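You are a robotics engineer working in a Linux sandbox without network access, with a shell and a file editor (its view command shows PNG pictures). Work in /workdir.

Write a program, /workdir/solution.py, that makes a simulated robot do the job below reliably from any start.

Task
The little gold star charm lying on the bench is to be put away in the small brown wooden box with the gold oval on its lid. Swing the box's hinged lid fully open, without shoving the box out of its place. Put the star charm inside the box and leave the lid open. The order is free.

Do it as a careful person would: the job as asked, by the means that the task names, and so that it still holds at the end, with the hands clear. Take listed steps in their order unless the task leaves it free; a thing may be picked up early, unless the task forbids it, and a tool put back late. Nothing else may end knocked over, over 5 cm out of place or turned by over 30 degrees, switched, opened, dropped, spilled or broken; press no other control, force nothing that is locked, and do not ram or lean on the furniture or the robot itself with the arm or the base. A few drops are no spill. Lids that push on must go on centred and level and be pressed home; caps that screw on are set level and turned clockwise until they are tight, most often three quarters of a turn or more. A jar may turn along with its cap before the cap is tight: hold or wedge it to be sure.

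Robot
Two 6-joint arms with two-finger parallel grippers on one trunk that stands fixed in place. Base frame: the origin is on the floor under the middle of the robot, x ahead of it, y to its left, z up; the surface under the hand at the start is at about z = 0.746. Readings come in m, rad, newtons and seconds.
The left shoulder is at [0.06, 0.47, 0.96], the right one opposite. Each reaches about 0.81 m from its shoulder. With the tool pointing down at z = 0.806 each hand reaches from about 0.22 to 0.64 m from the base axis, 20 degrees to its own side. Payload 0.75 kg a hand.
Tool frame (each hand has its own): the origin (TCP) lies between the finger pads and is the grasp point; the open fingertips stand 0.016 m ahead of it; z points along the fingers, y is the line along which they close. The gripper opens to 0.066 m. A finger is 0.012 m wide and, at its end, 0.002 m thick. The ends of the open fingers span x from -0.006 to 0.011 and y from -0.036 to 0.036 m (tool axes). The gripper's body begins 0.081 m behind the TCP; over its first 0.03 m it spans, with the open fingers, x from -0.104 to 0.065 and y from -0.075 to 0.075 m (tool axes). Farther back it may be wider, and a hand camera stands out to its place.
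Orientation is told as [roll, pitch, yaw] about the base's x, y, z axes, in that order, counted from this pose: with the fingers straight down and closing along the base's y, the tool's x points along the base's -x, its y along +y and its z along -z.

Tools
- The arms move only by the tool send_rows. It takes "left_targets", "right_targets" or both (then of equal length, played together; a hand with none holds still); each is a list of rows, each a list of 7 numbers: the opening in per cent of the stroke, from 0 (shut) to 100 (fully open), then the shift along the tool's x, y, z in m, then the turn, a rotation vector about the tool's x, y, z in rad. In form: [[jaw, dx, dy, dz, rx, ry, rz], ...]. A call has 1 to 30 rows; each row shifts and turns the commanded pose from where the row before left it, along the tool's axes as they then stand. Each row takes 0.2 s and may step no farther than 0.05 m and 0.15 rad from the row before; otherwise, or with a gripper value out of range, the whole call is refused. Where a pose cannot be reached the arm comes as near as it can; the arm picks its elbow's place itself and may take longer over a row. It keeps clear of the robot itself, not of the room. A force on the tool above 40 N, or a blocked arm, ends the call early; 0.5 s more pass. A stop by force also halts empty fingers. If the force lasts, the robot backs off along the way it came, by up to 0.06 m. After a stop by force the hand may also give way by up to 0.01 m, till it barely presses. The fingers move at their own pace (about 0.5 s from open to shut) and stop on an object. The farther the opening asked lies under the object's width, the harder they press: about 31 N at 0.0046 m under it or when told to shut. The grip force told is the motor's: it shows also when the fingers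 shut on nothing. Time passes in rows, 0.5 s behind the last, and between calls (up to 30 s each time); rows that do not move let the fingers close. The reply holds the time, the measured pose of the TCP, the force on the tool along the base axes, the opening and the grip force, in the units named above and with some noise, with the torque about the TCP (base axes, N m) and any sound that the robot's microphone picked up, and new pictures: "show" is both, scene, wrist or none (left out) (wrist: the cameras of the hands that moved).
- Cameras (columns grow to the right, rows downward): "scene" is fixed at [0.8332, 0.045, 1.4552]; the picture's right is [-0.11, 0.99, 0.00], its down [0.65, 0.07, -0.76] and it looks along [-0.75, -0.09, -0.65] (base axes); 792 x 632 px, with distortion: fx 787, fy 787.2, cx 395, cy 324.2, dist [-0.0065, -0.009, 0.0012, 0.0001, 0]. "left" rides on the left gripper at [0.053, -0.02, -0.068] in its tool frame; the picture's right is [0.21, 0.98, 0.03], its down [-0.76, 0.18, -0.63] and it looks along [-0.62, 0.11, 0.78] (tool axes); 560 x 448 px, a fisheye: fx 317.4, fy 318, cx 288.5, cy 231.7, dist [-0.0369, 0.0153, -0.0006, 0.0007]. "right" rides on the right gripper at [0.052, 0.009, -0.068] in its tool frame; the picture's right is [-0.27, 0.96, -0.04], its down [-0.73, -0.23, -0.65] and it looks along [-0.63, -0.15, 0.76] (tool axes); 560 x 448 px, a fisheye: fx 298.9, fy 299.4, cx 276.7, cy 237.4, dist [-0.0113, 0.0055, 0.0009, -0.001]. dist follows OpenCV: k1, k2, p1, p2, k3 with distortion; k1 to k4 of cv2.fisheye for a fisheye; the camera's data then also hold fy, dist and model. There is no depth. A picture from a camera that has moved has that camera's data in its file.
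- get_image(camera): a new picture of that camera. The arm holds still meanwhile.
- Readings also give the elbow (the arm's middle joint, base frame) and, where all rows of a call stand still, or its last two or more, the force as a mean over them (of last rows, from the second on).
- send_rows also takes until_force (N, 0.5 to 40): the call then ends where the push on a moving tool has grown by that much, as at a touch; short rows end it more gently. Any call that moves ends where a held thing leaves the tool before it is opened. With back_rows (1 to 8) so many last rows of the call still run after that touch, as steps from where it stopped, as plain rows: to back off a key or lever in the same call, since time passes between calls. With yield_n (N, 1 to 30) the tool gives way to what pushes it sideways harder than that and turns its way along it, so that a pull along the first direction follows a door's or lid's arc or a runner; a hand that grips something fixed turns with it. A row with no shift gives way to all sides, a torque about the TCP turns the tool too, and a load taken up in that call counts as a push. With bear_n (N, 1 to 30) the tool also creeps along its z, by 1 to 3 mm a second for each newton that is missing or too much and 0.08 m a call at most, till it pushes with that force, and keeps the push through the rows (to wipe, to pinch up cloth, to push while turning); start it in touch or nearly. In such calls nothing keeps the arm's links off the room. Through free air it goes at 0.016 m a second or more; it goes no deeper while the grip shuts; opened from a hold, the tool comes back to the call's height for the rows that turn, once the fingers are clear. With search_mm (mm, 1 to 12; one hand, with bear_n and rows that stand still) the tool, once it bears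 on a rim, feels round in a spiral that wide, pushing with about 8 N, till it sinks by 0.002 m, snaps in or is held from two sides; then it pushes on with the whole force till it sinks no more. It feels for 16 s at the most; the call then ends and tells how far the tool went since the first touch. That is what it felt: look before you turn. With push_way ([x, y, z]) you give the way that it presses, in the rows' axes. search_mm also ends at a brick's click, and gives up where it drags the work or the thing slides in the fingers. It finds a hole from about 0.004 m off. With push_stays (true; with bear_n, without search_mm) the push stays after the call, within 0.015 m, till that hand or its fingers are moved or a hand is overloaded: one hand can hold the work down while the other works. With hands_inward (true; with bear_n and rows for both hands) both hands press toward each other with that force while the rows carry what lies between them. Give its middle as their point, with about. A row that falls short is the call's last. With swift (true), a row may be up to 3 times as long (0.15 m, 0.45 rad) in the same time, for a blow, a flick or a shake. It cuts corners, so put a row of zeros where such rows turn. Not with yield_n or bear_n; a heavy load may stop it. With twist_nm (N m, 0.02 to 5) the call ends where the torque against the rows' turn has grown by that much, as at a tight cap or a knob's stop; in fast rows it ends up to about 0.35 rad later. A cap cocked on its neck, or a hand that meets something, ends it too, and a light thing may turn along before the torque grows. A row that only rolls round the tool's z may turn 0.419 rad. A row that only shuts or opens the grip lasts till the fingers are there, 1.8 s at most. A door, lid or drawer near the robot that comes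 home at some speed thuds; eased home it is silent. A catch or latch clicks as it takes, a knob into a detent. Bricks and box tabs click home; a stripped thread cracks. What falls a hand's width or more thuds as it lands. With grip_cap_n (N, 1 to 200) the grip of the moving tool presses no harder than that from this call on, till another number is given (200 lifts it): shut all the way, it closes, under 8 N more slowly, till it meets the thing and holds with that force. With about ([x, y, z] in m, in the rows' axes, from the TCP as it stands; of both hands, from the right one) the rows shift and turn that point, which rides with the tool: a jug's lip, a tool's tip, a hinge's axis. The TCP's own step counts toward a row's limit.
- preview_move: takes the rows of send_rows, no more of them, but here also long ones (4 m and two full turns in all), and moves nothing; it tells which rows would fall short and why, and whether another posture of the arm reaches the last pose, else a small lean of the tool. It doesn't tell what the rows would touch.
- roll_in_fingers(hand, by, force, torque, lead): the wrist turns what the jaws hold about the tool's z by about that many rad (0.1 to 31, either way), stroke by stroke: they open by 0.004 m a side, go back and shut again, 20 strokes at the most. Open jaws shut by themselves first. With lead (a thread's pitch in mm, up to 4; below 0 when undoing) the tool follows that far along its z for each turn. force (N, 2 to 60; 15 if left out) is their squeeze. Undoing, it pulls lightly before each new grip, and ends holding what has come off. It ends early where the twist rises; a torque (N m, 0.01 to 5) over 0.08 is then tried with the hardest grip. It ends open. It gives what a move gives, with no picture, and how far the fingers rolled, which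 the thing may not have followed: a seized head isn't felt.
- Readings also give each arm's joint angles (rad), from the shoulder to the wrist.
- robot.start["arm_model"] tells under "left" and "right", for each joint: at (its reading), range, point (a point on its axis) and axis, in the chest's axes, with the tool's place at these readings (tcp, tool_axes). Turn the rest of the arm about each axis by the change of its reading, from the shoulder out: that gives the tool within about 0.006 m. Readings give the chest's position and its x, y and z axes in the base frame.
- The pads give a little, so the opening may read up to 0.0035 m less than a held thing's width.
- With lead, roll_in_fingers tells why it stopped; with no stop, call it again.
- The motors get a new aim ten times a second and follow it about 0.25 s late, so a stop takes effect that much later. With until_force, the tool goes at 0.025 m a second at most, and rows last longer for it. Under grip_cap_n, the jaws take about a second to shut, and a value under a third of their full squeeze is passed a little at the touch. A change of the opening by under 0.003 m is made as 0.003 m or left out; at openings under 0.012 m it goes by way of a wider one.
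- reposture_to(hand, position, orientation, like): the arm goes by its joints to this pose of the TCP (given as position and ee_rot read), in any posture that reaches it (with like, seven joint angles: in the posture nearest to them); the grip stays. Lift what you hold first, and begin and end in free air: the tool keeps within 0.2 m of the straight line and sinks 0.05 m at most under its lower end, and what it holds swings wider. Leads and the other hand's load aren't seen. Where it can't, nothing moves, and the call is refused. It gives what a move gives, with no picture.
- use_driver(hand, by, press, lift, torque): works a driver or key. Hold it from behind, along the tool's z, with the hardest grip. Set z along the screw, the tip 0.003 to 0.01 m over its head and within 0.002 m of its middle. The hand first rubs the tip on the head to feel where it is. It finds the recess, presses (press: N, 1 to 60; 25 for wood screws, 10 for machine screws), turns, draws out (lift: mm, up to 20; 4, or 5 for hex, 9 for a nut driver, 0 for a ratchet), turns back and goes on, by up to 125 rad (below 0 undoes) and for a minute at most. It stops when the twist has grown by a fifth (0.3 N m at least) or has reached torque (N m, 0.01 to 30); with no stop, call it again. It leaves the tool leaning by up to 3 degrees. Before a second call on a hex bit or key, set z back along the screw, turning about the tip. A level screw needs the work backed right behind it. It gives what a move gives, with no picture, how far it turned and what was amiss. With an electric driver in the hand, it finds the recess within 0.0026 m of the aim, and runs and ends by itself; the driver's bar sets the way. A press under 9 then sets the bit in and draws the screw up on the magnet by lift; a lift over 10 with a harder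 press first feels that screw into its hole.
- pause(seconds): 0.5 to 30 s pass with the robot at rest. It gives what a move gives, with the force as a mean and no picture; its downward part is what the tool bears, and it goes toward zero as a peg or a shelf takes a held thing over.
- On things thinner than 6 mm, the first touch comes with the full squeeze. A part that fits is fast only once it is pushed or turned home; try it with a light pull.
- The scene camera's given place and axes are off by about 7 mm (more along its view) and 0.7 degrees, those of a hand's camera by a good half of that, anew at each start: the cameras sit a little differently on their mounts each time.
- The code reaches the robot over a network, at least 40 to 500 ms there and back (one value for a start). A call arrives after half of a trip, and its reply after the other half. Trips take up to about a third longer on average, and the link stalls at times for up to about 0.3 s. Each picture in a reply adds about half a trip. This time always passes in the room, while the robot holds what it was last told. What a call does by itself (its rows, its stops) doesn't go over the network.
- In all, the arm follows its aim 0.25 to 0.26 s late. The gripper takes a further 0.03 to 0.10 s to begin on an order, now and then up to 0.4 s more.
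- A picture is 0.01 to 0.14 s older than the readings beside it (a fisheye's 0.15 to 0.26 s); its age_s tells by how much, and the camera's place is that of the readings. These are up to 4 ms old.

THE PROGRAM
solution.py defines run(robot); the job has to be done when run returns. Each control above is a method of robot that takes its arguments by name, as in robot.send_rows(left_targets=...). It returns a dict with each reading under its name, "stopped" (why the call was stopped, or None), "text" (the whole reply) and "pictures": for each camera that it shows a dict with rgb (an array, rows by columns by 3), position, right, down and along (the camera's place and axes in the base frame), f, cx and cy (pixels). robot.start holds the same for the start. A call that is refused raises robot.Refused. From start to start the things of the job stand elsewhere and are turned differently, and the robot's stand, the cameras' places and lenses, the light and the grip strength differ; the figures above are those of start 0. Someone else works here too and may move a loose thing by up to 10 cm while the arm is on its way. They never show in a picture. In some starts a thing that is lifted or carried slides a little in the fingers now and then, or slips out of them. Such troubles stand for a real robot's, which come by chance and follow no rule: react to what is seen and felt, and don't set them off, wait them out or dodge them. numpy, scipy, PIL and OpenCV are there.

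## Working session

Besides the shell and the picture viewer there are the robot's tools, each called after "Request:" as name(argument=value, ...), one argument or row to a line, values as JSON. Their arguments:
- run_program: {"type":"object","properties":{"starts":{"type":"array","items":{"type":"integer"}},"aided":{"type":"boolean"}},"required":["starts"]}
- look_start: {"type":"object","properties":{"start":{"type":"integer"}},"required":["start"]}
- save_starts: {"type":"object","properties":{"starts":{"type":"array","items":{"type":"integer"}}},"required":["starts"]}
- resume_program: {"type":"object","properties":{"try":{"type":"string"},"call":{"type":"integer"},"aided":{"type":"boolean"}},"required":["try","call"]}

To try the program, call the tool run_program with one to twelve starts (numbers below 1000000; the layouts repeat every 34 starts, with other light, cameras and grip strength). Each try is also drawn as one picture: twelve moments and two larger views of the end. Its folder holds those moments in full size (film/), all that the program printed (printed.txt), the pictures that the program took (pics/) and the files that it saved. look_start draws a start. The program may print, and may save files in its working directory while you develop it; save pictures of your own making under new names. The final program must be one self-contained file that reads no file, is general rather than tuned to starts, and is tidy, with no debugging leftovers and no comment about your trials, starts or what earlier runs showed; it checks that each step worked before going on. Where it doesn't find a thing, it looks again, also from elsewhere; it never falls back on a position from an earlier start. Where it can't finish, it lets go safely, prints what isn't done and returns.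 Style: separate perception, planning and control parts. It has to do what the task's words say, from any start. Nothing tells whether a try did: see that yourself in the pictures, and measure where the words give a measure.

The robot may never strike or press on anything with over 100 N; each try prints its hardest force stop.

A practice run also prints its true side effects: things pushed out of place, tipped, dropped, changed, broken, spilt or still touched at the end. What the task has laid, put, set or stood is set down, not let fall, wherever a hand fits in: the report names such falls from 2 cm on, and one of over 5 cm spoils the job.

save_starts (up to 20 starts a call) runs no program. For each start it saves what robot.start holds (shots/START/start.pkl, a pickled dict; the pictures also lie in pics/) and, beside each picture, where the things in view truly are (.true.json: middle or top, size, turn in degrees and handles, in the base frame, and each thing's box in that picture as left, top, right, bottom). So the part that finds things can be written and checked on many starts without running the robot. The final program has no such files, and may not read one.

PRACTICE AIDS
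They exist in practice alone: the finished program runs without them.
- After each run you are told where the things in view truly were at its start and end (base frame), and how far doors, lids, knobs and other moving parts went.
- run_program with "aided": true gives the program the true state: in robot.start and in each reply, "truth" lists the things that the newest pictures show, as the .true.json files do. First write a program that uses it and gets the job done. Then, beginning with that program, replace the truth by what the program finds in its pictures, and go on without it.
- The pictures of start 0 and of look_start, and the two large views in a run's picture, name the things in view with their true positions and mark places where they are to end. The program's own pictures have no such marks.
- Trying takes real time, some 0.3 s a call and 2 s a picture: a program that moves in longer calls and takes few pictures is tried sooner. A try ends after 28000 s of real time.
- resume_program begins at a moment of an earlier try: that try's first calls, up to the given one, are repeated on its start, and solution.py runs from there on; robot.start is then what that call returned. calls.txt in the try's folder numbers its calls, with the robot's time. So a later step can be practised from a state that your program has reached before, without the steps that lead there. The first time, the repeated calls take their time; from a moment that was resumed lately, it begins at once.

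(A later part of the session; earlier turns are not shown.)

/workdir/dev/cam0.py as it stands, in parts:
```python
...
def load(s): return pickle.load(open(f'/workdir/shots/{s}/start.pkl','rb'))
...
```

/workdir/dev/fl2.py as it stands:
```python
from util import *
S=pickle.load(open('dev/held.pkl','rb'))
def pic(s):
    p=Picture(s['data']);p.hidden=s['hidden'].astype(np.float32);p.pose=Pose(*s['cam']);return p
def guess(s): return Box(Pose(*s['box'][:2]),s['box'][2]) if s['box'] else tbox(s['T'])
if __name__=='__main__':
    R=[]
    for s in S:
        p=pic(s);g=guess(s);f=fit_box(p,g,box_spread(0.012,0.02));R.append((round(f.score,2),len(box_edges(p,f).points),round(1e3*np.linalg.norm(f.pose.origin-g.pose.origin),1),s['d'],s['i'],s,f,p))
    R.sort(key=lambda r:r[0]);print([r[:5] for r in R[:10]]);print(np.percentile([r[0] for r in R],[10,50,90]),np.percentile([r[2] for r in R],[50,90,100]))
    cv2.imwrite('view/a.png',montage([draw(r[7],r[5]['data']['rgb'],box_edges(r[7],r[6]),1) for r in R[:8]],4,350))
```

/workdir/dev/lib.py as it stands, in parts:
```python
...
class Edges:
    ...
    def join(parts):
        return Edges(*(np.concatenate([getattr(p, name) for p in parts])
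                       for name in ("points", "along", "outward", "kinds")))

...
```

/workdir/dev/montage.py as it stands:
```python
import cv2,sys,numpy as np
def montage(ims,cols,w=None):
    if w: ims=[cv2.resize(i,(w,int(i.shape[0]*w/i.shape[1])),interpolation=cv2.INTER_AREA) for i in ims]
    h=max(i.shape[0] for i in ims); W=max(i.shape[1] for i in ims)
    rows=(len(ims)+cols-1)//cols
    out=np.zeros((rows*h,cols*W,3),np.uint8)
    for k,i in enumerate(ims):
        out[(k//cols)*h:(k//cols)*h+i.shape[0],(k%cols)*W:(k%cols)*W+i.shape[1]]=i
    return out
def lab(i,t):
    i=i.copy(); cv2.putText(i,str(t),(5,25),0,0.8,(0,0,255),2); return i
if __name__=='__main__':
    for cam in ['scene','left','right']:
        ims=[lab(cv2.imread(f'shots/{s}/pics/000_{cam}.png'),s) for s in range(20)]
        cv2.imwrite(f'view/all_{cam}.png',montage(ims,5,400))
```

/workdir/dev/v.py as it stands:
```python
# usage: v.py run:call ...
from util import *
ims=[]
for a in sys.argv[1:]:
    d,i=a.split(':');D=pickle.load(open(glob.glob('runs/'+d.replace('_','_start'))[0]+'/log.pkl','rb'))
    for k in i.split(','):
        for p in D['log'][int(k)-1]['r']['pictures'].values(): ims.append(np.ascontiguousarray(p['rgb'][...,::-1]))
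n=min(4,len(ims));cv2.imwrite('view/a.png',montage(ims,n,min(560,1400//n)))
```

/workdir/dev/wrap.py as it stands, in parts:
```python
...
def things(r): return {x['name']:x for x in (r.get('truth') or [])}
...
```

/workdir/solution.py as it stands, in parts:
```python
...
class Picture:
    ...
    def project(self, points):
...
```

Request:
run_program(
  starts=[155,147],
  aided=true,
)

```text
start 155: the program ran to its end; ended at 723 s after 319 calls; force stops 0; side effects: charm on the floor; charm was dropped, not set down; picture: runs/056_start155/film.png
truly, at the start (base frame, m): music box lid middle [0.307, 0.155, 0.819], turned to -0.0 degrees (shut 0.0, open 100.0); star charm middle [0.266, 0.054, 0.755], turned 93.0 degrees; music box middle [0.307, 0.155, 0.783], turned -166.0 degrees; gel brush middle [0.571, 0.469, 0.831], turned -90.0 degrees; gel brush middle [0.571, 0.496, 0.831], turned -90.0 degrees; nail drill switch middle [0.443, 0.357, 0.781], slid to 0.0 (shut 0.0, open 0.008); music box crank middle [0.275, 0.211, 0.781], turned to 0.5 degrees (shut 0.0, open 360.0); loose nail tip middle [0.448, 0.476, 0.754], turned 47.0 degrees; nail drill middle [0.446, 0.354, 0.764], turned -45.0 degrees; gel brush pot middle [0.571, 0.483, 0.794], turned -90.0 degrees; nail polish cap middle [0.596, 0.408, 0.807], turned -115.0 degrees; loose nail tip middle [0.519, 0.453, 0.754], turned -70.0 degrees; emery board middle [0.483, 0.563, 0.754], turned -87.0 degrees; nail polish cap middle [0.596, 0.372, 0.807], turned -88.0 degrees; brush washer key middle [0.493, -0.132, 0.779], slid to -0.0 (shut 0.0, open 0.002); loose nail tip middle [0.539, 0.521, 0.754], turned -35.0 degrees
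truly, at the end (base frame, m): 
truly, parts that move: music box lid turns from 0 (shut) to 100 (open) degrees: -0 at the start, -0 to 100 on the way, 100 at the end; nail drill switch slides from 0 (shut) to 8 (open) mm: 0 at the start, 0 to 0 on the way, 0 at the end; music box crank turns from 0 (shut) to 360 (open) degrees: 0.5 at the start, 0.5 to 8.3 on the way, 8.3 at the end; brush washer key slides from 0 (shut) to 2 (open) mm: -0 at the start, -0 to -0 on the way, -0 at the end; nail drill bit turns from 0 (shut) to 360 (open) degrees: 0 at the start, 0 to 0 on the way, 0 at the end; music box swan turns from 0 (shut) to 360 (open) degrees: 15.9 at the start, 15.9 to 18.5 on the way, 18.5 at the end; brush washer mat turns from 0 (shut) to 360 (open) degrees: -0 at the start, -0 to -0 on the way, -0 at the end; bag sealer arm turns from 0 (shut) to 18 (open) degrees: -0 at the start, -0 to -0 on the way, -0 at the end
Setback: the left hand was stopped: stopped in row 18 (left hand): the held thing left the tool; the commanded pose is now the measured one.
Setback: the left hand was stopped: stopped in row 26 (left hand): the held thing left the tool; the commanded pose is now the measured one.
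Setback: the star is nowhere to be seen.
Setback: the star is nowhere to be seen.
Setback: the star is nowhere to be seen.
Setback: the star is nowhere to be seen.
Not done: the star is not in the box.

start 147: the program ran to its end; ended at 182 s after 94 calls; force stops 0; side effects: none; picture: runs/056_start147/film.png
truly, at the start (base frame, m): music box lid middle [0.302, -0.064, 0.828], turned to 17.3 degrees (shut 0.0, open 100.0); star charm middle [0.235, -0.204, 0.751], turned 62.0 degrees; music box middle [0.303, -0.062, 0.779], turned 153.0 degrees; music box crank middle [0.316, 0.001, 0.778], turned to 0.5 degrees (shut 0.0, open 360.0); water jug middle [0.424, -0.381, 0.81], turned -122.0 degrees; brush washer key middle [0.403, -0.236, 0.776], slid to -0.0 (shut 0.0, open 0.002); brush washer mat middle [0.471, -0.234, 0.781], turned to -0.0 degrees (shut 0.0, open 360.0); brush washer middle [0.457, -0.235, 0.786], turned -89.0 degrees; bangle middle [0.537, 0.016, 0.756], turned -99.0 degrees; ring middle [0.529, 0.076, 0.754], turned -99.0 degrees; make-up brush middle [0.507, -0.075, 0.758], turned -16.0 degrees; ring dish middle [0.54, 0.033, 0.753], turned -99.0 degrees; ring middle [0.565, 0.071, 0.755], turned -99.0 degrees; felt cleaning pad middle [0.557, 0.123, 0.761]; make-up brush middle [0.52, -0.124, 0.758], turned -6.0 degrees; make-up brush middle [0.516, -0.154, 0.758], turned -6.0 degrees
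truly, at the end (base frame, m): music box lid middle [0.277, -0.113, 0.853], turned to 100.0 degrees (shut 0.0, open 100.0); star charm middle [0.275, -0.144, 0.751], turned 0.0 degrees; music box middle [0.302, -0.065, 0.779], turned 152.0 degrees; water jug middle [0.424, -0.381, 0.81], turned -122.0 degrees; bag sealer arm middle [0.313, -0.626, 0.814], turned to -0.0 degrees (shut 0.0, open 18.0); gel brush middle [0.585, 0.37, 0.827], turned -96.0 degrees; gel brush middle [0.582, 0.344, 0.827], turned -96.0 degrees; emery board middle [0.505, 0.446, 0.75], turned -93.0 degrees; tin of wax middle [0.515, -0.481, 0.765], turned -96.0 degrees; nail drill switch middle [0.474, 0.27, 0.777], slid to 0.0 (shut 0.0, open 0.008); loose nail tip middle [0.494, 0.347, 0.75], turned 29.0 degrees; tin of wax middle [0.507, -0.555, 0.765], turned -96.0 degrees; brush washer key middle [0.403, -0.236, 0.776], slid to -0.0 (shut 0.0, open 0.002); emery board middle [0.54, 0.457, 0.75], turned -103.0 degrees; gel brush pot middle [0.583, 0.357, 0.79], turned -96.0 degrees; nail drill middle [0.477, 0.268, 0.76], turned -36.0 degrees
truly, parts that move: music box lid turns from 0 (shut) to 100 (open) degrees: 17.3 at the start, 17.3 to 100 on the way, 100 at the end; music box crank turns from 0 (shut) to 360 (open) degrees: 0.5 at the start, 0.5 to 0.9 on the way, 0.9 at the end; brush washer key slides from 0 (shut) to 2 (open) mm: -0 at the start, -0 to -0 on the way, -0 at the end; brush washer mat turns from 0 (shut) to 360 (open) degrees: -0 at the start, -0 to -0 on the way, -0 at the end; nail drill switch slides from 0 (shut) to 8 (open) mm: 0 at the start, 0 to 0 on the way, 0 at the end; ultrasonic cleaner key slides from 0 (shut) to 2 (open) mm: -0 at the start,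 -0 to -0 on the way, -0 at the end; music box swan turns from 0 (shut) to 360 (open) degrees: -0.1 at the start, -0.1 to -0.1 on the way, -0.1 at the end; bag sealer arm turns from 0 (shut) to 18 (open) degrees: -0 at the start, -0 to -0 on the way, -0 at the end
Setback: the right hand was stopped: stopped in row 25 (right hand): the held thing left the tool; the commanded pose is now the measured one.
Setback: no hand reaches the star.
Setback: no hand reaches the star.
Setback: no hand reaches the star.
Setback: no hand reaches the star.
Not done: the star is not in the box.
```

```bash
cd /workdir; for s in 155 147; do grep -B7 -A3 'held thing left the tool; \[' runs/056_start$s/out.txt | grep -v Setback | sed 's/lid [-0-9.]* box .* star/star/' | cut -c1-190; grep -e 'k plan_relay' -e 'k plan_grip' -e lid_would runs/056_start$s/out.txt | cut -c1-150; echo; done
```

```text
23 l _ease_to<relax<touch_down at [269.7  61.4 760.1]  w 44.1 F [-7. 15. -0.] 
24 l glide<touch_down<stand_astride_star at [270.   61.2 759.2] miss [1.2 0.  0.9] w 44.1 F [ 10. -21.  -7.] 
   k refind_star 25 [270.9  57.  761.2] d [ 0.3 -1. ] 0 1.22 
26 l set_jaws<pick_star<g at [268.3  62.7 759.3]  w 24.6 F [ 3. -3. -1.] 
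27 l glide<pick_star<g at [277.7  35.  869.7] miss [ 0.5  0.9 -1.6] w 24.6 F [-1.  2. -8.] 
   k pick_star 27 w 24.6 cpu4
   k plan_relay 27 Star(middle=array([ 0.3, -0.1,  0.8]), yaw=np.float64(3.141592653589793), score=0.0) cpu6
   !! 28 stopped in row 18 (left hand): the held thing left the tool; [] thud
29 l set_jaws<recover at [284.8  -9.5 862.9] miss [-17.2  42.8  -7.3] w 0.0 F [  6. -13.   3.] 
   k lid_would_bar 29 False 
--
148 l glide<touch_down<stand_astride_star at [401.2  -8.2 754.2] miss [0.6 0.1 4. ] w 44.1 F [-13.  22.   8.]  star [0.396, -0.003, 0.755] t0
   !! 149 None [('every row is in reach', '')] None
150 l _ease_to<relax<touch_down at [400.8  -7.7 754.1]  w 44.1 F [-8. 13. -1.]  star [0.396, -0.003, 0.755] t0
   k refind_star 151 [395.7  -6.9 756.2] d [-1.7 -0.3] 0 1.31 
152 l set_jaws<pick_star<g at [401.2  -8.5 754.2]  w 24.6 F [ 11. -20.  -0.]  star [0.396, -0.004, 0.755] t0
153 l glide<pick_star<g at [373.6  -9.4 865.6] miss [ 1.3  1.4 -0.5] w 24.6 F [-1.  2. -9.] 
   k pick_star 153 w 24.6 cpu3
   !! 154 stopped in row 26 (left hand): the held thing left the tool; [] thud, thud, thud
155 l set_jaws<recover at [276.4 150.4 867.9] miss [ 1.2 -1.2  1.2] w 0.0 F [ 1. -2.  0.] 
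156 l travel<travel<view_from_above at [322.8 164.2 927.3] miss [ 1.1  1.1 -2. ] w 65.9 F [-13.  10.  -4.] 
   k lid_would_bar 6 False 
   k plan_grip 6 Grip(hand='left', corner=9, lean=np.float64(0.29999999999999993), opening=0.044) cpu3
   k plan_relay 27 Star(middle=array([ 0.3, -0.1,  0.8]), yaw=np.float64(3.141592653589793), score=0.0) cpu6
   k lid_would_bar 29 False 
   k plan_grip 137 Grip(hand='left', corner=1, lean=np.float64(-0.30000000000000004), opening=0.044) cpu3

   k lid_would_bar 7 False 
   k plan_grip 7 Grip(hand='right', corner=6, lean=np.float64(-0.6000000000000001), opening=0.044) cpu4
   k plan_relay 32 Star(middle=array([0.4, 0.1, 0.8]), yaw=np.float64(4.71238898038469), score=0.0) cpu4
   k lid_would_bar 34 False 
   k plan_grip 84 None cpu4
   k plan_grip 87 None cpu4
   k plan_grip 90 None cpu4
   k plan_grip 93 None cpu4
```

```bash
cd /workdir; cat > dev/sl.py <<'E'
from util import *
for d in sorted(glob.glob('runs/03[5-9]*')+glob.glob('runs/0[4-9]*')):
    try: D=pickle.load(open(d+'/log.pkl','rb'))
    except FileNotFoundError: continue
    L=D['log'];out=[];t0=None
    for i,e in enumerate(L):
        if e['call']!='send_rows': continue
        h='left' if 'left_targets' in e['kw'] else 'right';r=e['r'];w=r[h+'_width']
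        if e['tag'].startswith('set_jaws<pick_star') and .018<w<.031: t0=r['clock'];path=0;hh=h;continue
        if t0 is None or h!=hh: continue
        if 'left the tool' in str(r['stopped']) and e['kw'][h+'_targets'][0][0]==0:
            out.append(f"SLIP {r['clock']-t0:.0f}s {e['tag'].split('<')[0]} z{r[h+'_position'][2]:.2f}");t0=None
        elif e['kw'][h+'_targets'][0][0]>0: out.append(f"ok {r['clock']-t0:.0f}s");t0=None
    if any('SLIP' in o for o in out): print(d[5:],out)
    else: print(d[14:] if out else '',end=' ')
E
python dev/sl.py
```

```text
0 5 035_start7 ['SLIP 11s travel z0.87', 'SLIP 10s travel z0.87', 'ok 23s']
036_start10 ['SLIP 2s glide z0.81', 'SLIP 3s glide z0.83', 'SLIP 10s travel z0.88']
 17  036_start3 ['SLIP 24s glide z0.80', 'ok 23s']
 037_start10 ['SLIP 9s travel z0.88', 'ok 24s']
  6 1 038_start14 ['ok 24s', 'ok 26s', 'SLIP 10s travel z0.87']
2 1 039_start14 ['SLIP 25s glide z0.76', 'SLIP 13s limber z0.88']
 19 11 12 13 16 18 4 8 9 1 12 15 2 39 041_start41 ['SLIP 4s glide z0.85', 'ok 26s']
35 36 042_start37 ['ok 36s', 'SLIP 21s limber z0.88']
40 44 48 49 51  53 23 53 53 54 55 56 57 71 78 87 42 53 69 70 82 83 103 105 050_start116 ['ok 28s', 'SLIP 3s glide z0.82', 'ok 28s']
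69 90 91 25 052_start33 ['SLIP 22s glide z0.86']
31 33 65 67 137 138 139 142 146  151 153  054_start159 ['SLIP 91s travel z0.94']
161 162 056_start147 ['SLIP 14s travel z0.92']
056_start155 ['SLIP 14s travel z0.87', 'SLIP 14s travel z0.88']
```

```bash
cd /workdir; ls runs/052_start33 | head; cat > dev/sl2.py <<'E'
from util import *
# where the star sits in the hand during each carry
for d in sys.argv[1:]:
    D=pickle.load(open(d+'/log.pkl','rb'));L=D['log'];t0=None;out=[]
    for i,e in enumerate(L):
        if e['call']!='send_rows': continue
        h='left' if 'left_targets' in e['kw'] else 'right';r=e['r'];w=r[h+'_width'];T=things(r)
        if e['tag'].startswith('set_jaws<pick_star') and .018<w<.031: t0=r['clock'];hh=h;out.append('\n  ')
        if t0 is None or h!=hh: continue
        if e['kw'][h+'_targets'][0][0]>0: t0=None;continue
        out.append(f"{w*1e3:.1f}/{r[h+'_grasp_force']:.0f}N")
        if r['stopped']: out.append('SLIP');t0=None
    print(d[5:],' '.join(out))
E
python dev/sl2.py runs/056* runs/052_start33 runs/050_start116; python dev/v.py 056_155:25,151
```

```text
calls.txt
film
film.png
log.pkl
out.txt
pics
printed.txt
solution.py
056_start147 
   24.3/15N 24.2/15N 0.0/0N SLIP
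056_start155 
   24.6/14N 24.6/14N 0.0/18N SLIP 
   24.6/13N 24.6/14N 0.0/12N SLIP
052_start33 
   24.4/14N 24.4/14N 24.4/14N 24.4/14N 24.4/14N 24.4/14N 24.4/14N 24.4/14N 24.4/14N 0.0/8N SLIP
050_start116 
   24.6/14N 24.6/14N 24.2/15N 24.2/14N 24.2/14N 24.2/14N 24.2/14N 24.2/14N 24.2/14N 24.2/14N 24.6/14N 24.2/14N 
   24.6/14N 0.4/0N SLIP 
   24.6/14N 24.6/14N SLIP
```

View /workdir/runs/056_start155/film.png

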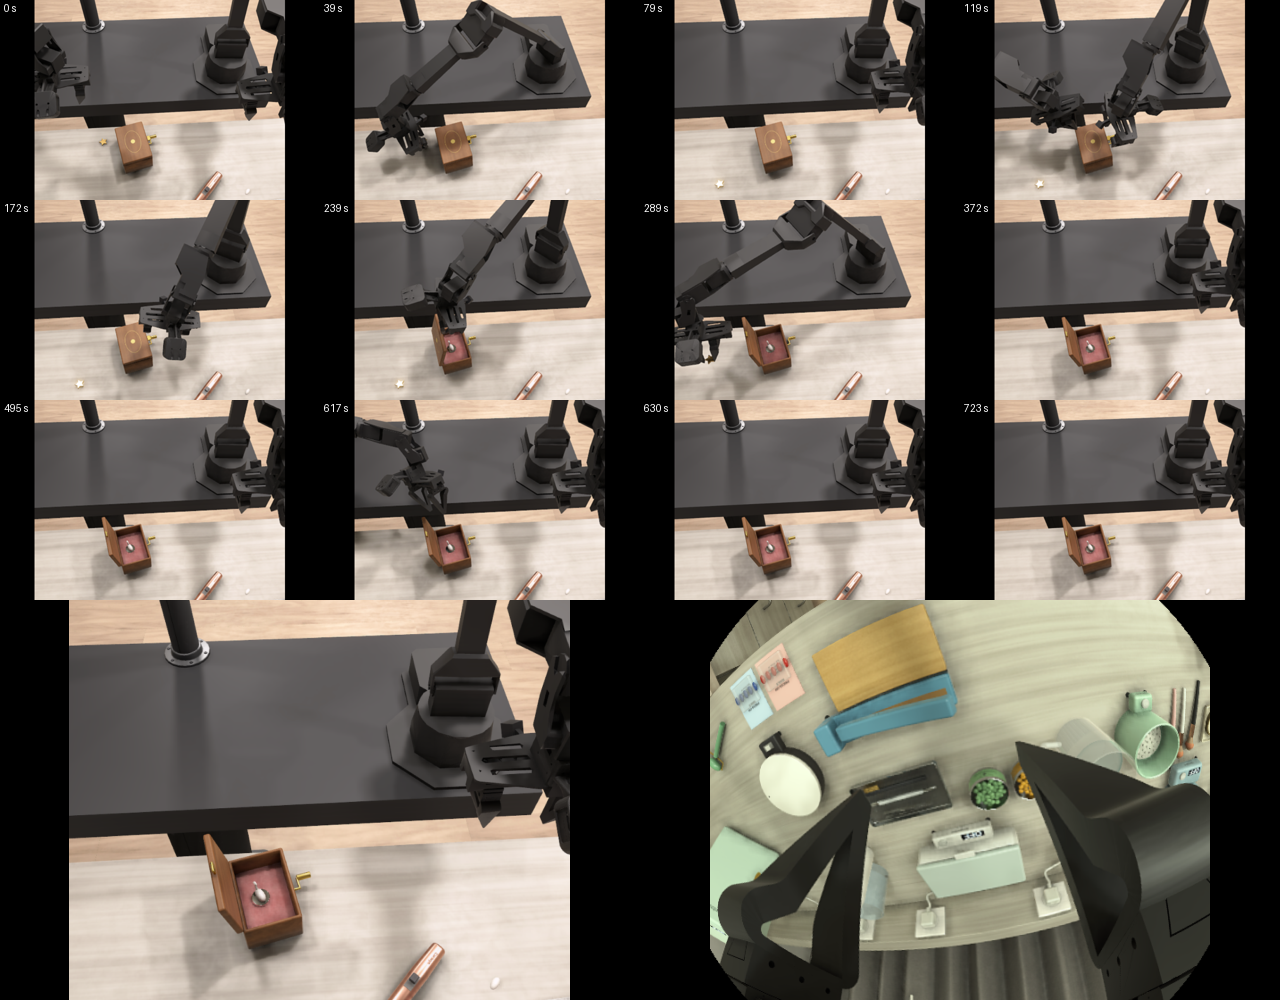

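```bash
cd /workdir; cat > dev/sl3.py <<'E'
from fl2 import *
from collections import defaultdict
G=defaultdict(list)
for s in S: G[s['d']].append(s)
ims=[]
for d in ('054_start159','052_start33','054_start146','054_start153','054_start139','053_start31'):
    for s in G[d][:4] if '159' in d else G[d][:2]:
        p=pic(s);h=s['hidden'];D=pickle.load(open('runs/'+d+'/log.pkl','rb'));e=D['log'][s['i']-1]
        u=p.project(np.array(e['pose'][0])).astype(int);im=s['data']['rgb'][u[1]-60:u[1]+60,u[0]-80:u[0]+80,::-1]
        im=cv2.resize(np.clip((im/255.)**.6*255,0,255).astype(np.uint8),None,fx=2,fy=2,interpolation=cv2.INTER_CUBIC);cv2.putText(im,f"{d[9:]} {s['i']}",(5,20),0,.6,(0,255,0),2);ims.append(im)
cv2.imwrite('view/a.png',montage(ims,5,280))
E
python dev/sl3.py; sed -n 1,25p src/11_fingers.py; grep -n STAR_GRIP runs/03[4-9]*/solution.py | grep '=' | grep TAB_GRIP, | awk -F: '{print $1,$3}' | sed 's/_start.*py//' | uniq
```

```text
# ---- the fingers, in the tool frame; y counts from the pad outward

FINGERTIP = np.array([0.0022, 0.0, 0.016])
FINGER_END = np.array([[0.0072, 0.0021, 0.016], [0.0072, 0.0001, 0.016],
                       [-0.0027, 0.0001, 0.016], [-0.0027, 0.0021, 0.016]])
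FINGER_FLARE = np.array([[0.197, 0.437, -1], [0.197, 0.1, -1], [-0.356, 0.1, -1], [-0.356, 0.437, -1]])


def finger_section(width, side, back):
    """The four corners of a finger's cross-section so far behind its end."""
    return (FINGER_END + back * FINGER_FLARE + [0, width / 2, 0]) * [1, side, 1]


def finger_edges(width):
    parts = []
    for side in (-1, 1):
        end, rear = finger_section(width, side, 0), finger_section(width, side, 0.03)
        for a, b, count, outward in ((rear[0], end[0], 16, [1.0, 0, 0]), (end[1], end[2], 8, [0, -side, 0.0]),
                                     (end[2], rear[2], 16, [0, -side, 0.0])):
            parts.append(Edges.of(a + np.linspace(0.1, 0.9, count)[:, None] * (b - a), unit(b - a), outward, "finger"))
    return Edges.join(parts)


def fit_camera_mount(picture, width):
    """Where a hand camera truly sits, from how it sees the fingers; the picture is in the tool frame.
```

View /workdir/view/a.png

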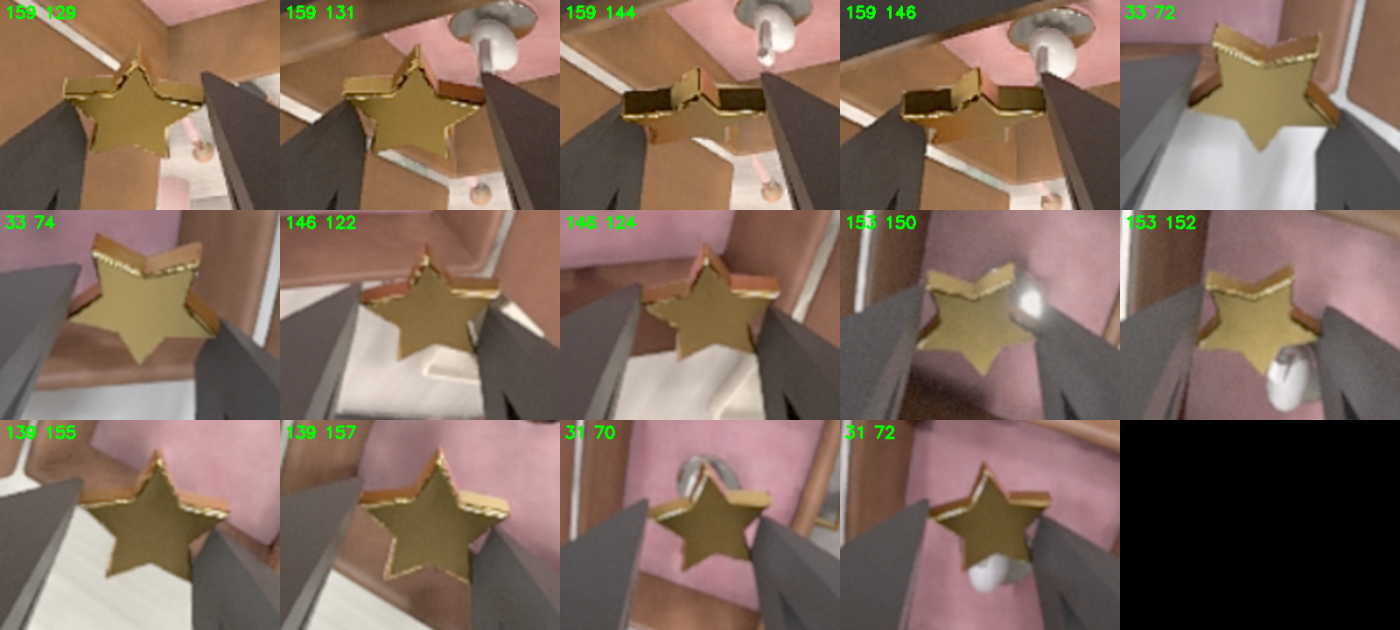

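```bash
cd /workdir; wc -l src/*; cat dev/mk.sh dev/build.sh; cat src/00_head.py src/40_job.py
```

```text
  106 src/00_head.py
  181 src/10_picture.py
   60 src/11_fingers.py
  268 src/12_box.py
  117 src/13_star.py
   46 src/14_track.py
  132 src/20_kin.py
  296 src/21_plan.py
  149 src/22_starplan.py
  233 src/30_arm.py
  459 src/40_job.py
 2047 total
cd /workdir; bash dev/build.sh; cat dev/lib.py $1 dev/wrap.py > solution.py; python -m py_compile solution.py
#!/bin/bash
cd /workdir; cat src/[0-9]*.py > dev/lib.py
"""Open the wooden box's lid and put the gold star charm inside.

Perception fits models of the box, the star and the fingers to the pictures.
Planning picks the hand and the tool poses that reach and keep clear.
Control moves the soft arms there by eye and checks each step.
"""
import copy
import itertools
from collections import deque
from contextlib import contextmanager, suppress
from dataclasses import dataclass, replace

import cv2
import numpy as np
from scipy.optimize import least_squares
from scipy.spatial.transform import Rotation

UP = np.array([0.0, 0.0, 1.0])
HANDS = ("left", "right")


def other_hand(hand):
    return HANDS[1 - HANDS.index(hand)]


# ================================================================== geometry

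def unit(v):
    v = np.asarray(v, float)
    return v / (np.linalg.norm(v, axis=-1, keepdims=True) + 1e-12)


def turn(rotvec):
    return Rotation.from_rotvec(rotvec).as_matrix()


def rotvec_of(matrix):
    return Rotation.from_matrix(matrix).as_rotvec()


def heading(yaw):
    return np.array([np.cos(yaw), np.sin(yaw), 0.0])


def level(v):
    return np.asarray(v) * [1.0, 1.0, 0.0]


@dataclass(frozen=True)
class Pose:
    """A frame: its origin and its axes (the columns)."""
    origin: np.ndarray
    axes: np.ndarray

    def to_world(self, points):
        return np.asarray(points) @ self.axes.T + self.origin

    def to_local(self, points):
        return (np.asarray(points) - self.origin) @ self.axes

    def inverse(self):
        return Pose(-self.origin @ self.axes, self.axes.T)

    def shifted(self, shift):
        return Pose(self.origin + shift, self.axes)

    def nudged(self, step):
        """Shifted by step[:3] and turned about its own origin by step[3:6]."""
        return Pose(self.origin + step[:3], turn(step[3:6]) @ self.axes)

    def turned_about(self, point, rotvec):
        spin = turn(rotvec)
        return Pose(point + spin @ (self.origin - point), spin @ self.axes)

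    def step_to(self, other):
        return np.r_[other.origin - self.origin, rotvec_of(other.axes @ self.axes.T)]

    def __matmul__(self, other):
        return Pose(self.to_world(other.origin), self.axes @ other.axes)


@dataclass(frozen=True)
class Block:
    """A cuboid, given by its lowest and highest corner in a frame."""
    pose: Pose
    low: np.ndarray
    high: np.ndarray

    def corners(self):
        return self.pose.to_world(list(itertools.product(*zip(self.low, self.high))))

    def distance(self, points):
        """How far the points lie outside; below zero inside."""
        local = self.pose.to_local(points)
        beyond = np.maximum(self.low - local, local - self.high)
        return np.linalg.norm(np.maximum(beyond, 0), axis=-1) + np.minimum(beyond.max(-1), 0)

    def entry(self, eye, points):
        """Where the lines from the eye (0) through the points (1) enter; inf if they miss."""
        start = self.pose.to_local(eye)
        way = self.pose.to_local(points) - start + 1e-12
        a, b = (self.low - start) / way, (self.high - start) / way
        near, far = np.minimum(a, b).max(-1), np.maximum(a, b).min(-1)
        return np.where((near < far) & (far > 0), near, np.inf)


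LIKELY_AJAR, SURELY_AJAR = np.radians(4), np.radians(6)
OPEN_FROM, STILL_OPEN_FROM = np.radians(97.5), np.radians(95)
TAB_GRIP, GENTLE_GRIP, STAR_GRIP = 5, 8, 16
FIRST_TORQUE, MOST_TORQUE = 2.2, 3.0
ATTEMPTS = 16


class Job:
    """The steps of the job; each raises a Setback where its check fails."""

    def __init__(self, robot):
        self.robot, self.arms = robot, {}
        for hand in HANDS:
            self.arms[hand] = Arm(robot, hand, self.arms)
        self.models = {hand: arm.model for hand, arm in self.arms.items()}
        self.tracker = BoxTracker(self.models)
        self.album = deque(maxlen=8)  # the latest pictures that show much of the bench
        self.box_lost = True
        self.lid_open = self.stowed = False
        self.latched, self.shut_gape = True, None
        self.twists = 0   # tries at the catch so far
        self.straddle = None  # the one that a hand is in
        self.relay_cost = 6.0  # of passing the star to the other hand
        self.star = None  # where it lies on the bench, if known
        self.star_checks = 3  # left to see whether it lies in the lid's way
        self.grip = None  # how it is held, if it is
        self.grips_tried = []  # since it was last held
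        self.taken = False  # whether it has been held since it was last seen on the bench

    @property
    def box(self):
        return self.tracker.box

    def advance(self):
        """Do the next thing that is missing."""
        if self.box_lost:
            self.locate_box()
        elif self.grip:
            self.deliver_star()
        elif not (self.lid_open or self.star_goes_first()):
            self.open_lid()
        elif self.star:
            self.pick_star()
        else:
            self.locate_star()

    def undone(self):
        checks = {"the lid is not fully open": self.lid_open, "the star is not in the box": self.stowed}
        return [lack for lack, done in checks.items() if not done]

    def recover(self):
        """Draw the hands back from whatever they are close to, and see whether the star is still held."""
        with suppress(Setback):
            if self.straddle:
                self.leave_straddle()
        for arm in self.arms.values():
            with suppress(Setback):
                if self.carries(arm):
                    arm.set_jaws(0, STAR_GRIP)
            if self.carries(arm) and arm.width < STAR_WIDTH / 2:
                self.grip = None
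            with suppress(Setback):
                if self.box and arm.model.clearance(arm.pose, arm.width, obstacles_with(self.box)) < 0.015:
                    arm.glide([backed_off(arm.pose, 0.05)], 0.005, free=False)

    def finish(self):
        """Lay down what is held and take the hands away."""
        for _ in range(3):
            try:
                if self.grip:
                    self.lay_star_down()
                return self.park_all()
            except Setback:
                self.recover()

    # ---- getting about

    def carries(self, arm):
        return self.grip is not None and self.grip.hand == arm.hand

    def obstacles(self, arm):
        return obstacles_with(self.box) + self.arms[other_hand(arm.hand)].blocks()

    def travel(self, arm, goal, opening=None):
        if opening is not None and not self.carries(arm):
            arm.opening = opening
        arm.travel(goal, self.obstacles(arm))

    def park(self, hand, make_way=True):
        """Take a hand aside; the other one first, if that stands in its way."""
        arm = self.arms[hand]
        if np.linalg.norm(arm.pose.origin - rest_pose(arm.model).origin) < 0.05:
            return
        try:
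            self.travel(arm, rest_pose(arm.model))
        except NoWay:
            if not make_way:
                raise
            self.park(other_hand(hand), False)
            self.park(hand, False)

    def park_all(self):
        for hand in sorted(HANDS, key=lambda hand: -self.arms[hand].pose.origin[2]):
            self.park(hand)

    def take_turn(self, hand):
        """The arm of this hand, with its joints' zeros known and the other one out of its way."""
        if hand not in self.tracker.calibrated:
            self.survey_box(hand)
        self.park(other_hand(hand))
        return self.arms[hand]

    def nearest_hand(self):
        return min(HANDS, key=lambda hand: np.linalg.norm(self.arms[hand].pose.origin - self.box.pose.origin))

    def home_in(self, arm, goal_of, far, near, opening, look):
        """Go to goal_of(far), then to goal_of(near), with a look from each that keeps the goal up to date."""
        planned = goal_of(0)
        self.travel(arm, goal_of(far), opening)
        for approach in (arm.limber, lambda: arm.settle(goal_of(near), 0.003)):
            approach()
            look()
            change = planned.step_to(goal_of(0))
            if np.linalg.norm(change[:3]) > 0.03 or np.linalg.norm(change[3:]) > 0.2:
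                raise Setback("the work is not where it was")

    # ---- looking

    def view_from_above(self, arm, target, distance, side=UP):
        """Bring the camera over the target; False if it cannot get there."""
        self.park(other_hand(arm.hand))
        for factor in (1, 1.4, 2):
            view = plan_view(arm.model, target, factor * distance, side, self.obstacles(arm))
            if view:
                self.travel(arm, view, STROKE)
                return True
        return False

    def scene_view(self):
        picture = Picture(self.robot.get_image(camera="scene")["pictures"]["scene"])
        return picture if self.box_lost else aligned_with(picture, self.box)

    def overviews(self):
        """Pictures of the bench, as the arms stand and with the arms out of the way."""
        for clear_view in (lambda: None, self.park_all):
            clear_view()
            pictures = [self.scene_view(), *(arm.look() for arm in self.arms.values())]
            self.album.extend(pictures)
            yield from pictures

    def close_views(self):
        """Pictures of the bench from above, part after part."""
        for hand, x, y in itertools.product(HANDS, (0.27, 0.43), (0.3, 0.15, 0.0)):
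            arm = self.arms[hand]
            if self.view_from_above(arm, np.array([x, y * np.sign(arm.model.shoulder[1]), BENCH_Z]), 0.2):
                self.album.append(arm.look())
                yield self.album[-1]

    def locate_box(self):
        for seen in filter(None, map(discover_box, itertools.chain(self.overviews(), self.close_views()))):
            self.tracker.restart(seen)
            with suppress(Setback):
                self.survey_box(self.grip.hand if self.grip else HANDS[int(seen.pose.origin[1] < 0)])
                self.latched = self.box.angle < LIKELY_AJAR
                return
        raise Impasse("the box is nowhere to be seen")

    def survey_box(self, hand, aside=0.0):
        arm, box = self.arms[hand], self.box
        side = box.pose.axes @ [0.25 * np.sin(box.angle), aside, 1]
        if not self.view_from_above(arm, box.pose.to_world([0, 0, 0.07]), 0.11, side):
            raise Setback(f"the {hand} hand cannot look at the box")
        self.album.append(self.sight_box(arm, 0.04, either_way=True))

    def sight_box(self, arm, lid_doubt=0.02, either_way=False):
        """Bring the box's place up to date from a new picture, which is returned."""
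        picture = arm.look()
        if self.carries(arm) and not either_way and len(box_edges(picture, self.box).points) < 36:
            return picture  # right over the box, too little of its outline shows
        spread = box_spread(0.012 if arm.hand in self.tracker.calibrated else 0.07, lid_doubt)
        seen = refind_box(picture, self.box, spread)
        self.box_lost = seen is None
        if self.box_lost:
            raise Setback("the box is not in sight")
        seen = right_way_round(picture, seen, spread, trust=0.1) if either_way else seen
        self.tracker.update(arm.hand, arm.joints, seen)
        self.lid_open = seen.angle > (STILL_OPEN_FROM if self.lid_open else OPEN_FROM)
        return picture.seen_from(self.box.pose @ seen.pose.inverse() @ picture.pose)

    # ---- the lid

    def open_lid(self):
        if self.latched and not self.has_come_ajar():
            self.unlatch()
        else:
            self.latched = False
            self.swing_lid()

    def has_come_ajar(self):
        """Compare the box's front with how it first looked: out of its catch, the lid stands a little ajar."""
        hand, view = plan_front_view(self.models, self.box) or (None, None)
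        if hand is None:
            raise Impasse("no hand can look at the box's front")
        arm = self.take_turn(hand)
        self.travel(arm, view, STROKE)
        gape = slit_depth(self.sight_box(arm, 0.04, either_way=True), self.box) + 3 * self.box.angle
        self.shut_gape = self.shut_gape or gape
        return gape > self.shut_gape + 0.17 or self.box.angle > SURELY_AJAR

    def unlatch(self):
        """One hand holds the box down while the other lifts the lid out of its catch."""
        for hand in set(HANDS) - self.tracker.calibrated:
            self.survey_box(hand)
        self.tracker.box = replace(self.box, angle=0.0)
        plan = plan_unlatch(self.models, self.box)
        if plan is None:
            raise Impasse("the hands cannot both reach the box")
        straddle, hold = plan
        twister, holder = self.arms[straddle.hand], self.take_turn(hold.hand)
        self.home_in(holder, lambda up: hold.pose(self.box).shifted(up * UP), 0.05, 0.012, 0,
                     lambda: self.sight_box(holder, 0.003))
        self.home_in(twister, lambda up: straddle.before_box(self.box, up), 0.055, 0.036 - 0.03 * straddle.lean, STROKE,
                     lambda: self.sight_box(twister, 0.003))
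        twister.glide([straddle.before_box(self.box, 0.003)], 0.005)
        self.sight_box(twister, 0.003)
        self.take_straddle(twister, straddle)
        with self.holding_down(holder, hold) as press:
            self.twist_lid_up(twister, straddle, press)
            self.leave_straddle()

    @contextmanager
    def holding_down(self, arm, hold):
        """Press the box on the bench meanwhile. Should it rear up, it is brought down before it is let go."""
        def press():
            arm.bear_down(firmest_press(arm.joints), 0.1 * self.box.front - UP)

        arm.settle(hold.pose(self.box).shifted(0.006 * UP), 0.002)
        arm.glide([hold.pose(self.box).shifted(-0.003 * UP)], 0.002, free=False)
        touch = arm.pose
        press()
        try:
            yield press
        finally:
            front = self.box.front
            ahead = max(0.001, 0.003 - (touch.origin - arm.pose.origin) @ front)
            arm.urge(arm.pose, touch.shifted(ahead * front), 2 * front - 15 * UP, np.zeros(3))
            arm.relax()
            arm.glide([arm.pose.shifted(0.03 * UP)], 0.005, free=False)

    def tab_height(self, arm):
        return fit_box(arm.look(), self.box, box_spread(0.005, 0.04)).tab[2]

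    def leave_straddle(self):
        straddle, self.straddle = self.straddle, None
        arm = self.arms[straddle.hand]
        arm.set_jaws(STROKE)
        arm.glide(straddle.way_out(self.box, arm.pose), 0.004, free=False)

    def take_straddle(self, arm, straddle):
        arm.settle(straddle.before_box(self.box, 0.003), 0.0015)
        self.straddle = straddle
        arm.glide(straddle.way_in(self.box), 0.003)
        arm.set_jaws(STROKE - 0.01, GENTLE_GRIP)
        self.sight_box(arm, 0.003)
        too_far_out = (straddle.wall_finger(arm.pose) - straddle.wall_finger(straddle.pose(self.box))) @ self.box.front
        if arm.width < STROKE - 0.005 or too_far_out > 0.004:
            raise Setback("the fingers have missed the box")

    def twist_lid_up(self, twister, straddle, press):
        """Twist till the tab has risen. The jaws may wedge by then, so they swing off the wall while still twisting."""
        box, axis = self.box, straddle.axis(self.box)
        sideways, swing = straddle.wall * box.side, straddle.wall * UP
        most_torque, rise = min(MOST_TORQUE, FIRST_TORQUE + 0.4 * self.twists), 0.0026 + 0.0015 * self.twists
        lift = min(4.0, 2.0 + self.twists) * UP
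        self.twists += 1
        twister.set_jaws(STROKE - 0.01)
        grip, height = twister.pose, self.tab_height(twister)
        angle = torque = 0.0
        for _ in range(15):
            twister.urge(*(straddle.twisted(box, grip, angle + step) for step in (0, 0.012)),
                         lift - 2 * sideways, np.clip(torque - 0.2, 0.2, most_torque - 0.6) * axis + 0.3 * swing)
            press()
            angle, torque = straddle.twist_of(twister.pose) - straddle.twist_of(grip), -twister.torque @ axis
            if (torque > most_torque or angle > MOST_TWIST or twister.width > STROKE + 0.0005
                    or (angle > 0.03 and self.tab_height(twister) > height + rise)):
                break
        twister.set_jaws(STROKE)
        if twister.width > STROKE + 0.0001 or -twister.torque @ axis > 1.0:
            twister.urge(twister.pose, straddle.swung_out(box, twister.pose),
                         UP + 3 * sideways - 2 * box.front, 1.0 * axis - 0.5 * swing)

    def swing_lid(self):
        """Pinch the tab and carry the lid along its arc for one stroke."""
        stroke = plan_stroke(self.models, self.box, {hand: arm.pose for hand, arm in self.arms.items()})
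        if stroke is None:
            raise Impasse("no hand reaches the lid's tab")
        arm = self.take_turn(stroke.hand)
        self.home_in(arm, lambda back: backed_off(stroke.pose(self.box, self.box.angle), back), APPROACH, 0.015,
                     TAB_OPENING, lambda: self.sight_box(arm))
        box, self.box_lost = self.box, True
        try:
            arm.glide([stroke.pose(box, box.angle)], 0.004, free=False)
            arm.set_jaws(0, TAB_GRIP)
            if arm.width < 0.012:
                raise Setback("the fingers have missed the tab")
            self.carry_lid(arm, stroke)
        finally:
            arm.set_jaws(TAB_OPENING)
            arm.glide([backed_off(arm.pose, APPROACH)])
        self.lid_open = box.angle > STILL_OPEN_FROM  # a second stroke to the stop is judged more mildly
        self.sight_box(arm, 0.1)

    def carry_lid(self, arm, stroke):
        """The last few degrees are measured out by eye, since going past the lid's stop would tip the box."""
        box = self.box
        grip = stroke.pose(box, box.angle).inverse() @ arm.pose
        pause = max(box.angle, min(stroke.end, STILL_OPEN_FROM))
        arm.glide([stroke.pose(box, angle) @ grip for angle in np.arange(pause, box.angle - 1e-6, -0.05)[::-1]])
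        if pause < stroke.end:
            seen = fit_box(arm.look(), replace(box, angle=pause), box_spread(0.03, 0.06))
            rest = stroke.end - 0.008 - np.clip(seen.angle, pause - 0.06, pause + 0.06)
            arm.glide([stroke.pose(box, rest) @ stroke.pose(box, 0.0).inverse() @ arm.pose], 0.002)
        self.tracker.box = replace(box, angle=stroke.end)

    # ---- the star

    def star_goes_first(self):
        """Whether the star has to be moved before the open lid bars the way to it. This is asked up to three times."""
        if self.star_checks == 0:
            return False
        pictures = (picture if picture.fisheye else aligned_with(picture, self.box) for picture in list(self.album))
        star = self.star or next(filter(None, (star_on_bench(picture, self.box) for picture in pictures)), None)
        barred = star is not None and lid_would_bar(self.models, star, self.box, self.album)
        self.star, self.star_checks = (star, self.star_checks - 1) if barred else (None, 0)
        return barred

    def locate_star(self):
        """See whether the star lies in the box; if not, find it on the bench."""
        if self.taken and self.look_into_box(0.0):
            return
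        misled = len(self.grips_tried) % 3 == 2  # from afar, something else may look like the star
        for thorough in (misled, not misled):
            for picture in self.close_views() if thorough else self.overviews():
                self.star = star_on_bench(picture, self.box)
                if self.star:
                    self.taken = False
                    return
            if self.taken and not thorough and (self.look_into_box(0.5) or self.look_into_box(-0.5)):
                return
        raise Impasse("the star is nowhere to be seen")

    def look_into_box(self, aside):
        self.survey_box(self.nearest_hand(), aside)
        self.stowed = star_in_box(self.album[-1], self.box)
        return self.stowed

    def sight_star(self, arm):
        self.album.append(arm.look())
        self.star = refind_star(self.album[-1], self.star)
        if self.star is None:
            raise Setback("the star is not in sight")

    def check_room(self, arm, grip):
        self.sight_star(arm)
        if grip.room(arm.model, self.star, self.box) < 0:
            raise Setback("there is no room for this grip on the star")

    def pick_star(self):
        grip = plan_grip(self.models, self.star, self.box, self.album, self.grips_tried, self.relay_cost)
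        if grip is None:
            self.star = None
            raise Impasse("no hand reaches the star")
        self.grips_tried.append(grip)
        arm = self.take_turn(grip.hand)
        self.home_in(arm, lambda back: backed_off(grip.pose(self.star), back), STAR_HOVER, 0.03, grip.opening,
                     lambda: self.check_room(arm, grip))
        self.stand_astride_star(arm, grip)
        arm.set_jaws(0, STAR_GRIP)
        if abs(arm.width - STAR_WIDTH) > 0.006:
            arm.set_jaws(grip.opening)
            raise Setback("the fingers have missed the star")
        way_up = grip.way_up(self.star)
        self.grip, self.grips_tried, self.star, self.taken = grip, [], None, True
        arm.glide(way_up)

    def stand_astride_star(self, arm, grip):
        """Set the fingertips on the bench, which tells its true height, with the star right between them."""
        miss = np.zeros(3)
        for _ in range(4):
            goal = grip.pose(self.star).shifted(-0.7 * level(miss))
            arm.touch_down(goal)
            miss = arm.pose.origin - goal.origin
            self.star = replace(self.star, middle=self.star.middle + miss * UP)
            self.sight_star(arm)
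            along, across, _ = np.abs(arm.pose.to_local(grip.pose(self.star).origin))
            if along < 0.0028 * np.cos(grip.lean) and across < 0.3 * (grip.opening - STAR_WIDTH):
                return
            arm.glide([arm.pose.shifted(0.012 * UP)], 0.004, free=False)
        raise Setback("the fingers do not get astride the star")

    def deliver_star(self):
        """Set the held star down in the box; or on the bench, till the lid is open or for the other hand."""
        arm = self.arms[self.grip.hand]
        self.check_held(arm)
        if not self.lid_open:
            return self.lay_star_down()
        release, cost = plan_release(arm.model, self.box, self.grip.star_in_hand())
        _, others_cost = plan_release(self.models[other_hand(arm.hand)], self.box, None)
        if cost >= self.relay_cost + others_cost:
            self.relay_cost *= 4
            return self.lay_star_down()
        self.park(other_hand(arm.hand))
        self.home_in(arm, lambda back: backed_off(self.box.pose @ release, back), BOX_HOVER, 0.04, 0,
                     lambda: self.sight_box(arm))
        goal = self.box.pose @ release
        arm.settle(backed_off(goal, 0.022))
        self.check_held(arm)
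        arm.glide([goal], 0.003, free=False)
        arm.set_jaws(arm.width + 0.0055)
        self.grip = None
        arm.glide([backed_off(goal, back) for back in (0.03, BOX_HOVER)], 0.006, free=False)

    def check_held(self, arm):
        if arm.width < STAR_WIDTH / 2:
            raise Setback("the star has slipped out")

    def lay_star_down(self):
        grip, arm = self.grip, self.arms[self.grip.hand]
        place = plan_relay(self.models, grip, self.box.opened, self.album)
        if place is None:
            raise Setback("there is no free spot for the star")
        self.park(other_hand(arm.hand))
        self.travel(arm, grip.way_up(place)[-1])
        arm.limber()
        self.check_held(arm)
        arm.glide([backed_off(grip.pose(place), back) for back in (STAR_HOVER, 0.025)])
        arm.touch_down(grip.pose(place))
        arm.set_jaws(grip.opening)
        self.grip, self.star = None, place
        arm.glide(grip.way_up(place))


def run(robot):
    job = Job(robot)
    setbacks = 0
    for _ in range(4 * ATTEMPTS):
        if not job.undone() or setbacks >= ATTEMPTS:
            break
        try:
            job.advance()
        except Setback as setback:
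            print(f"Setback: {setback}.")
            setbacks += 4 if isinstance(setback, Impasse) else 1
            job.recover()
    job.finish()
    if job.undone():
        print(f"Not done: {' and '.join(job.undone())}.")
    else:
        print("The lid is open and the star lies in the box.")
```

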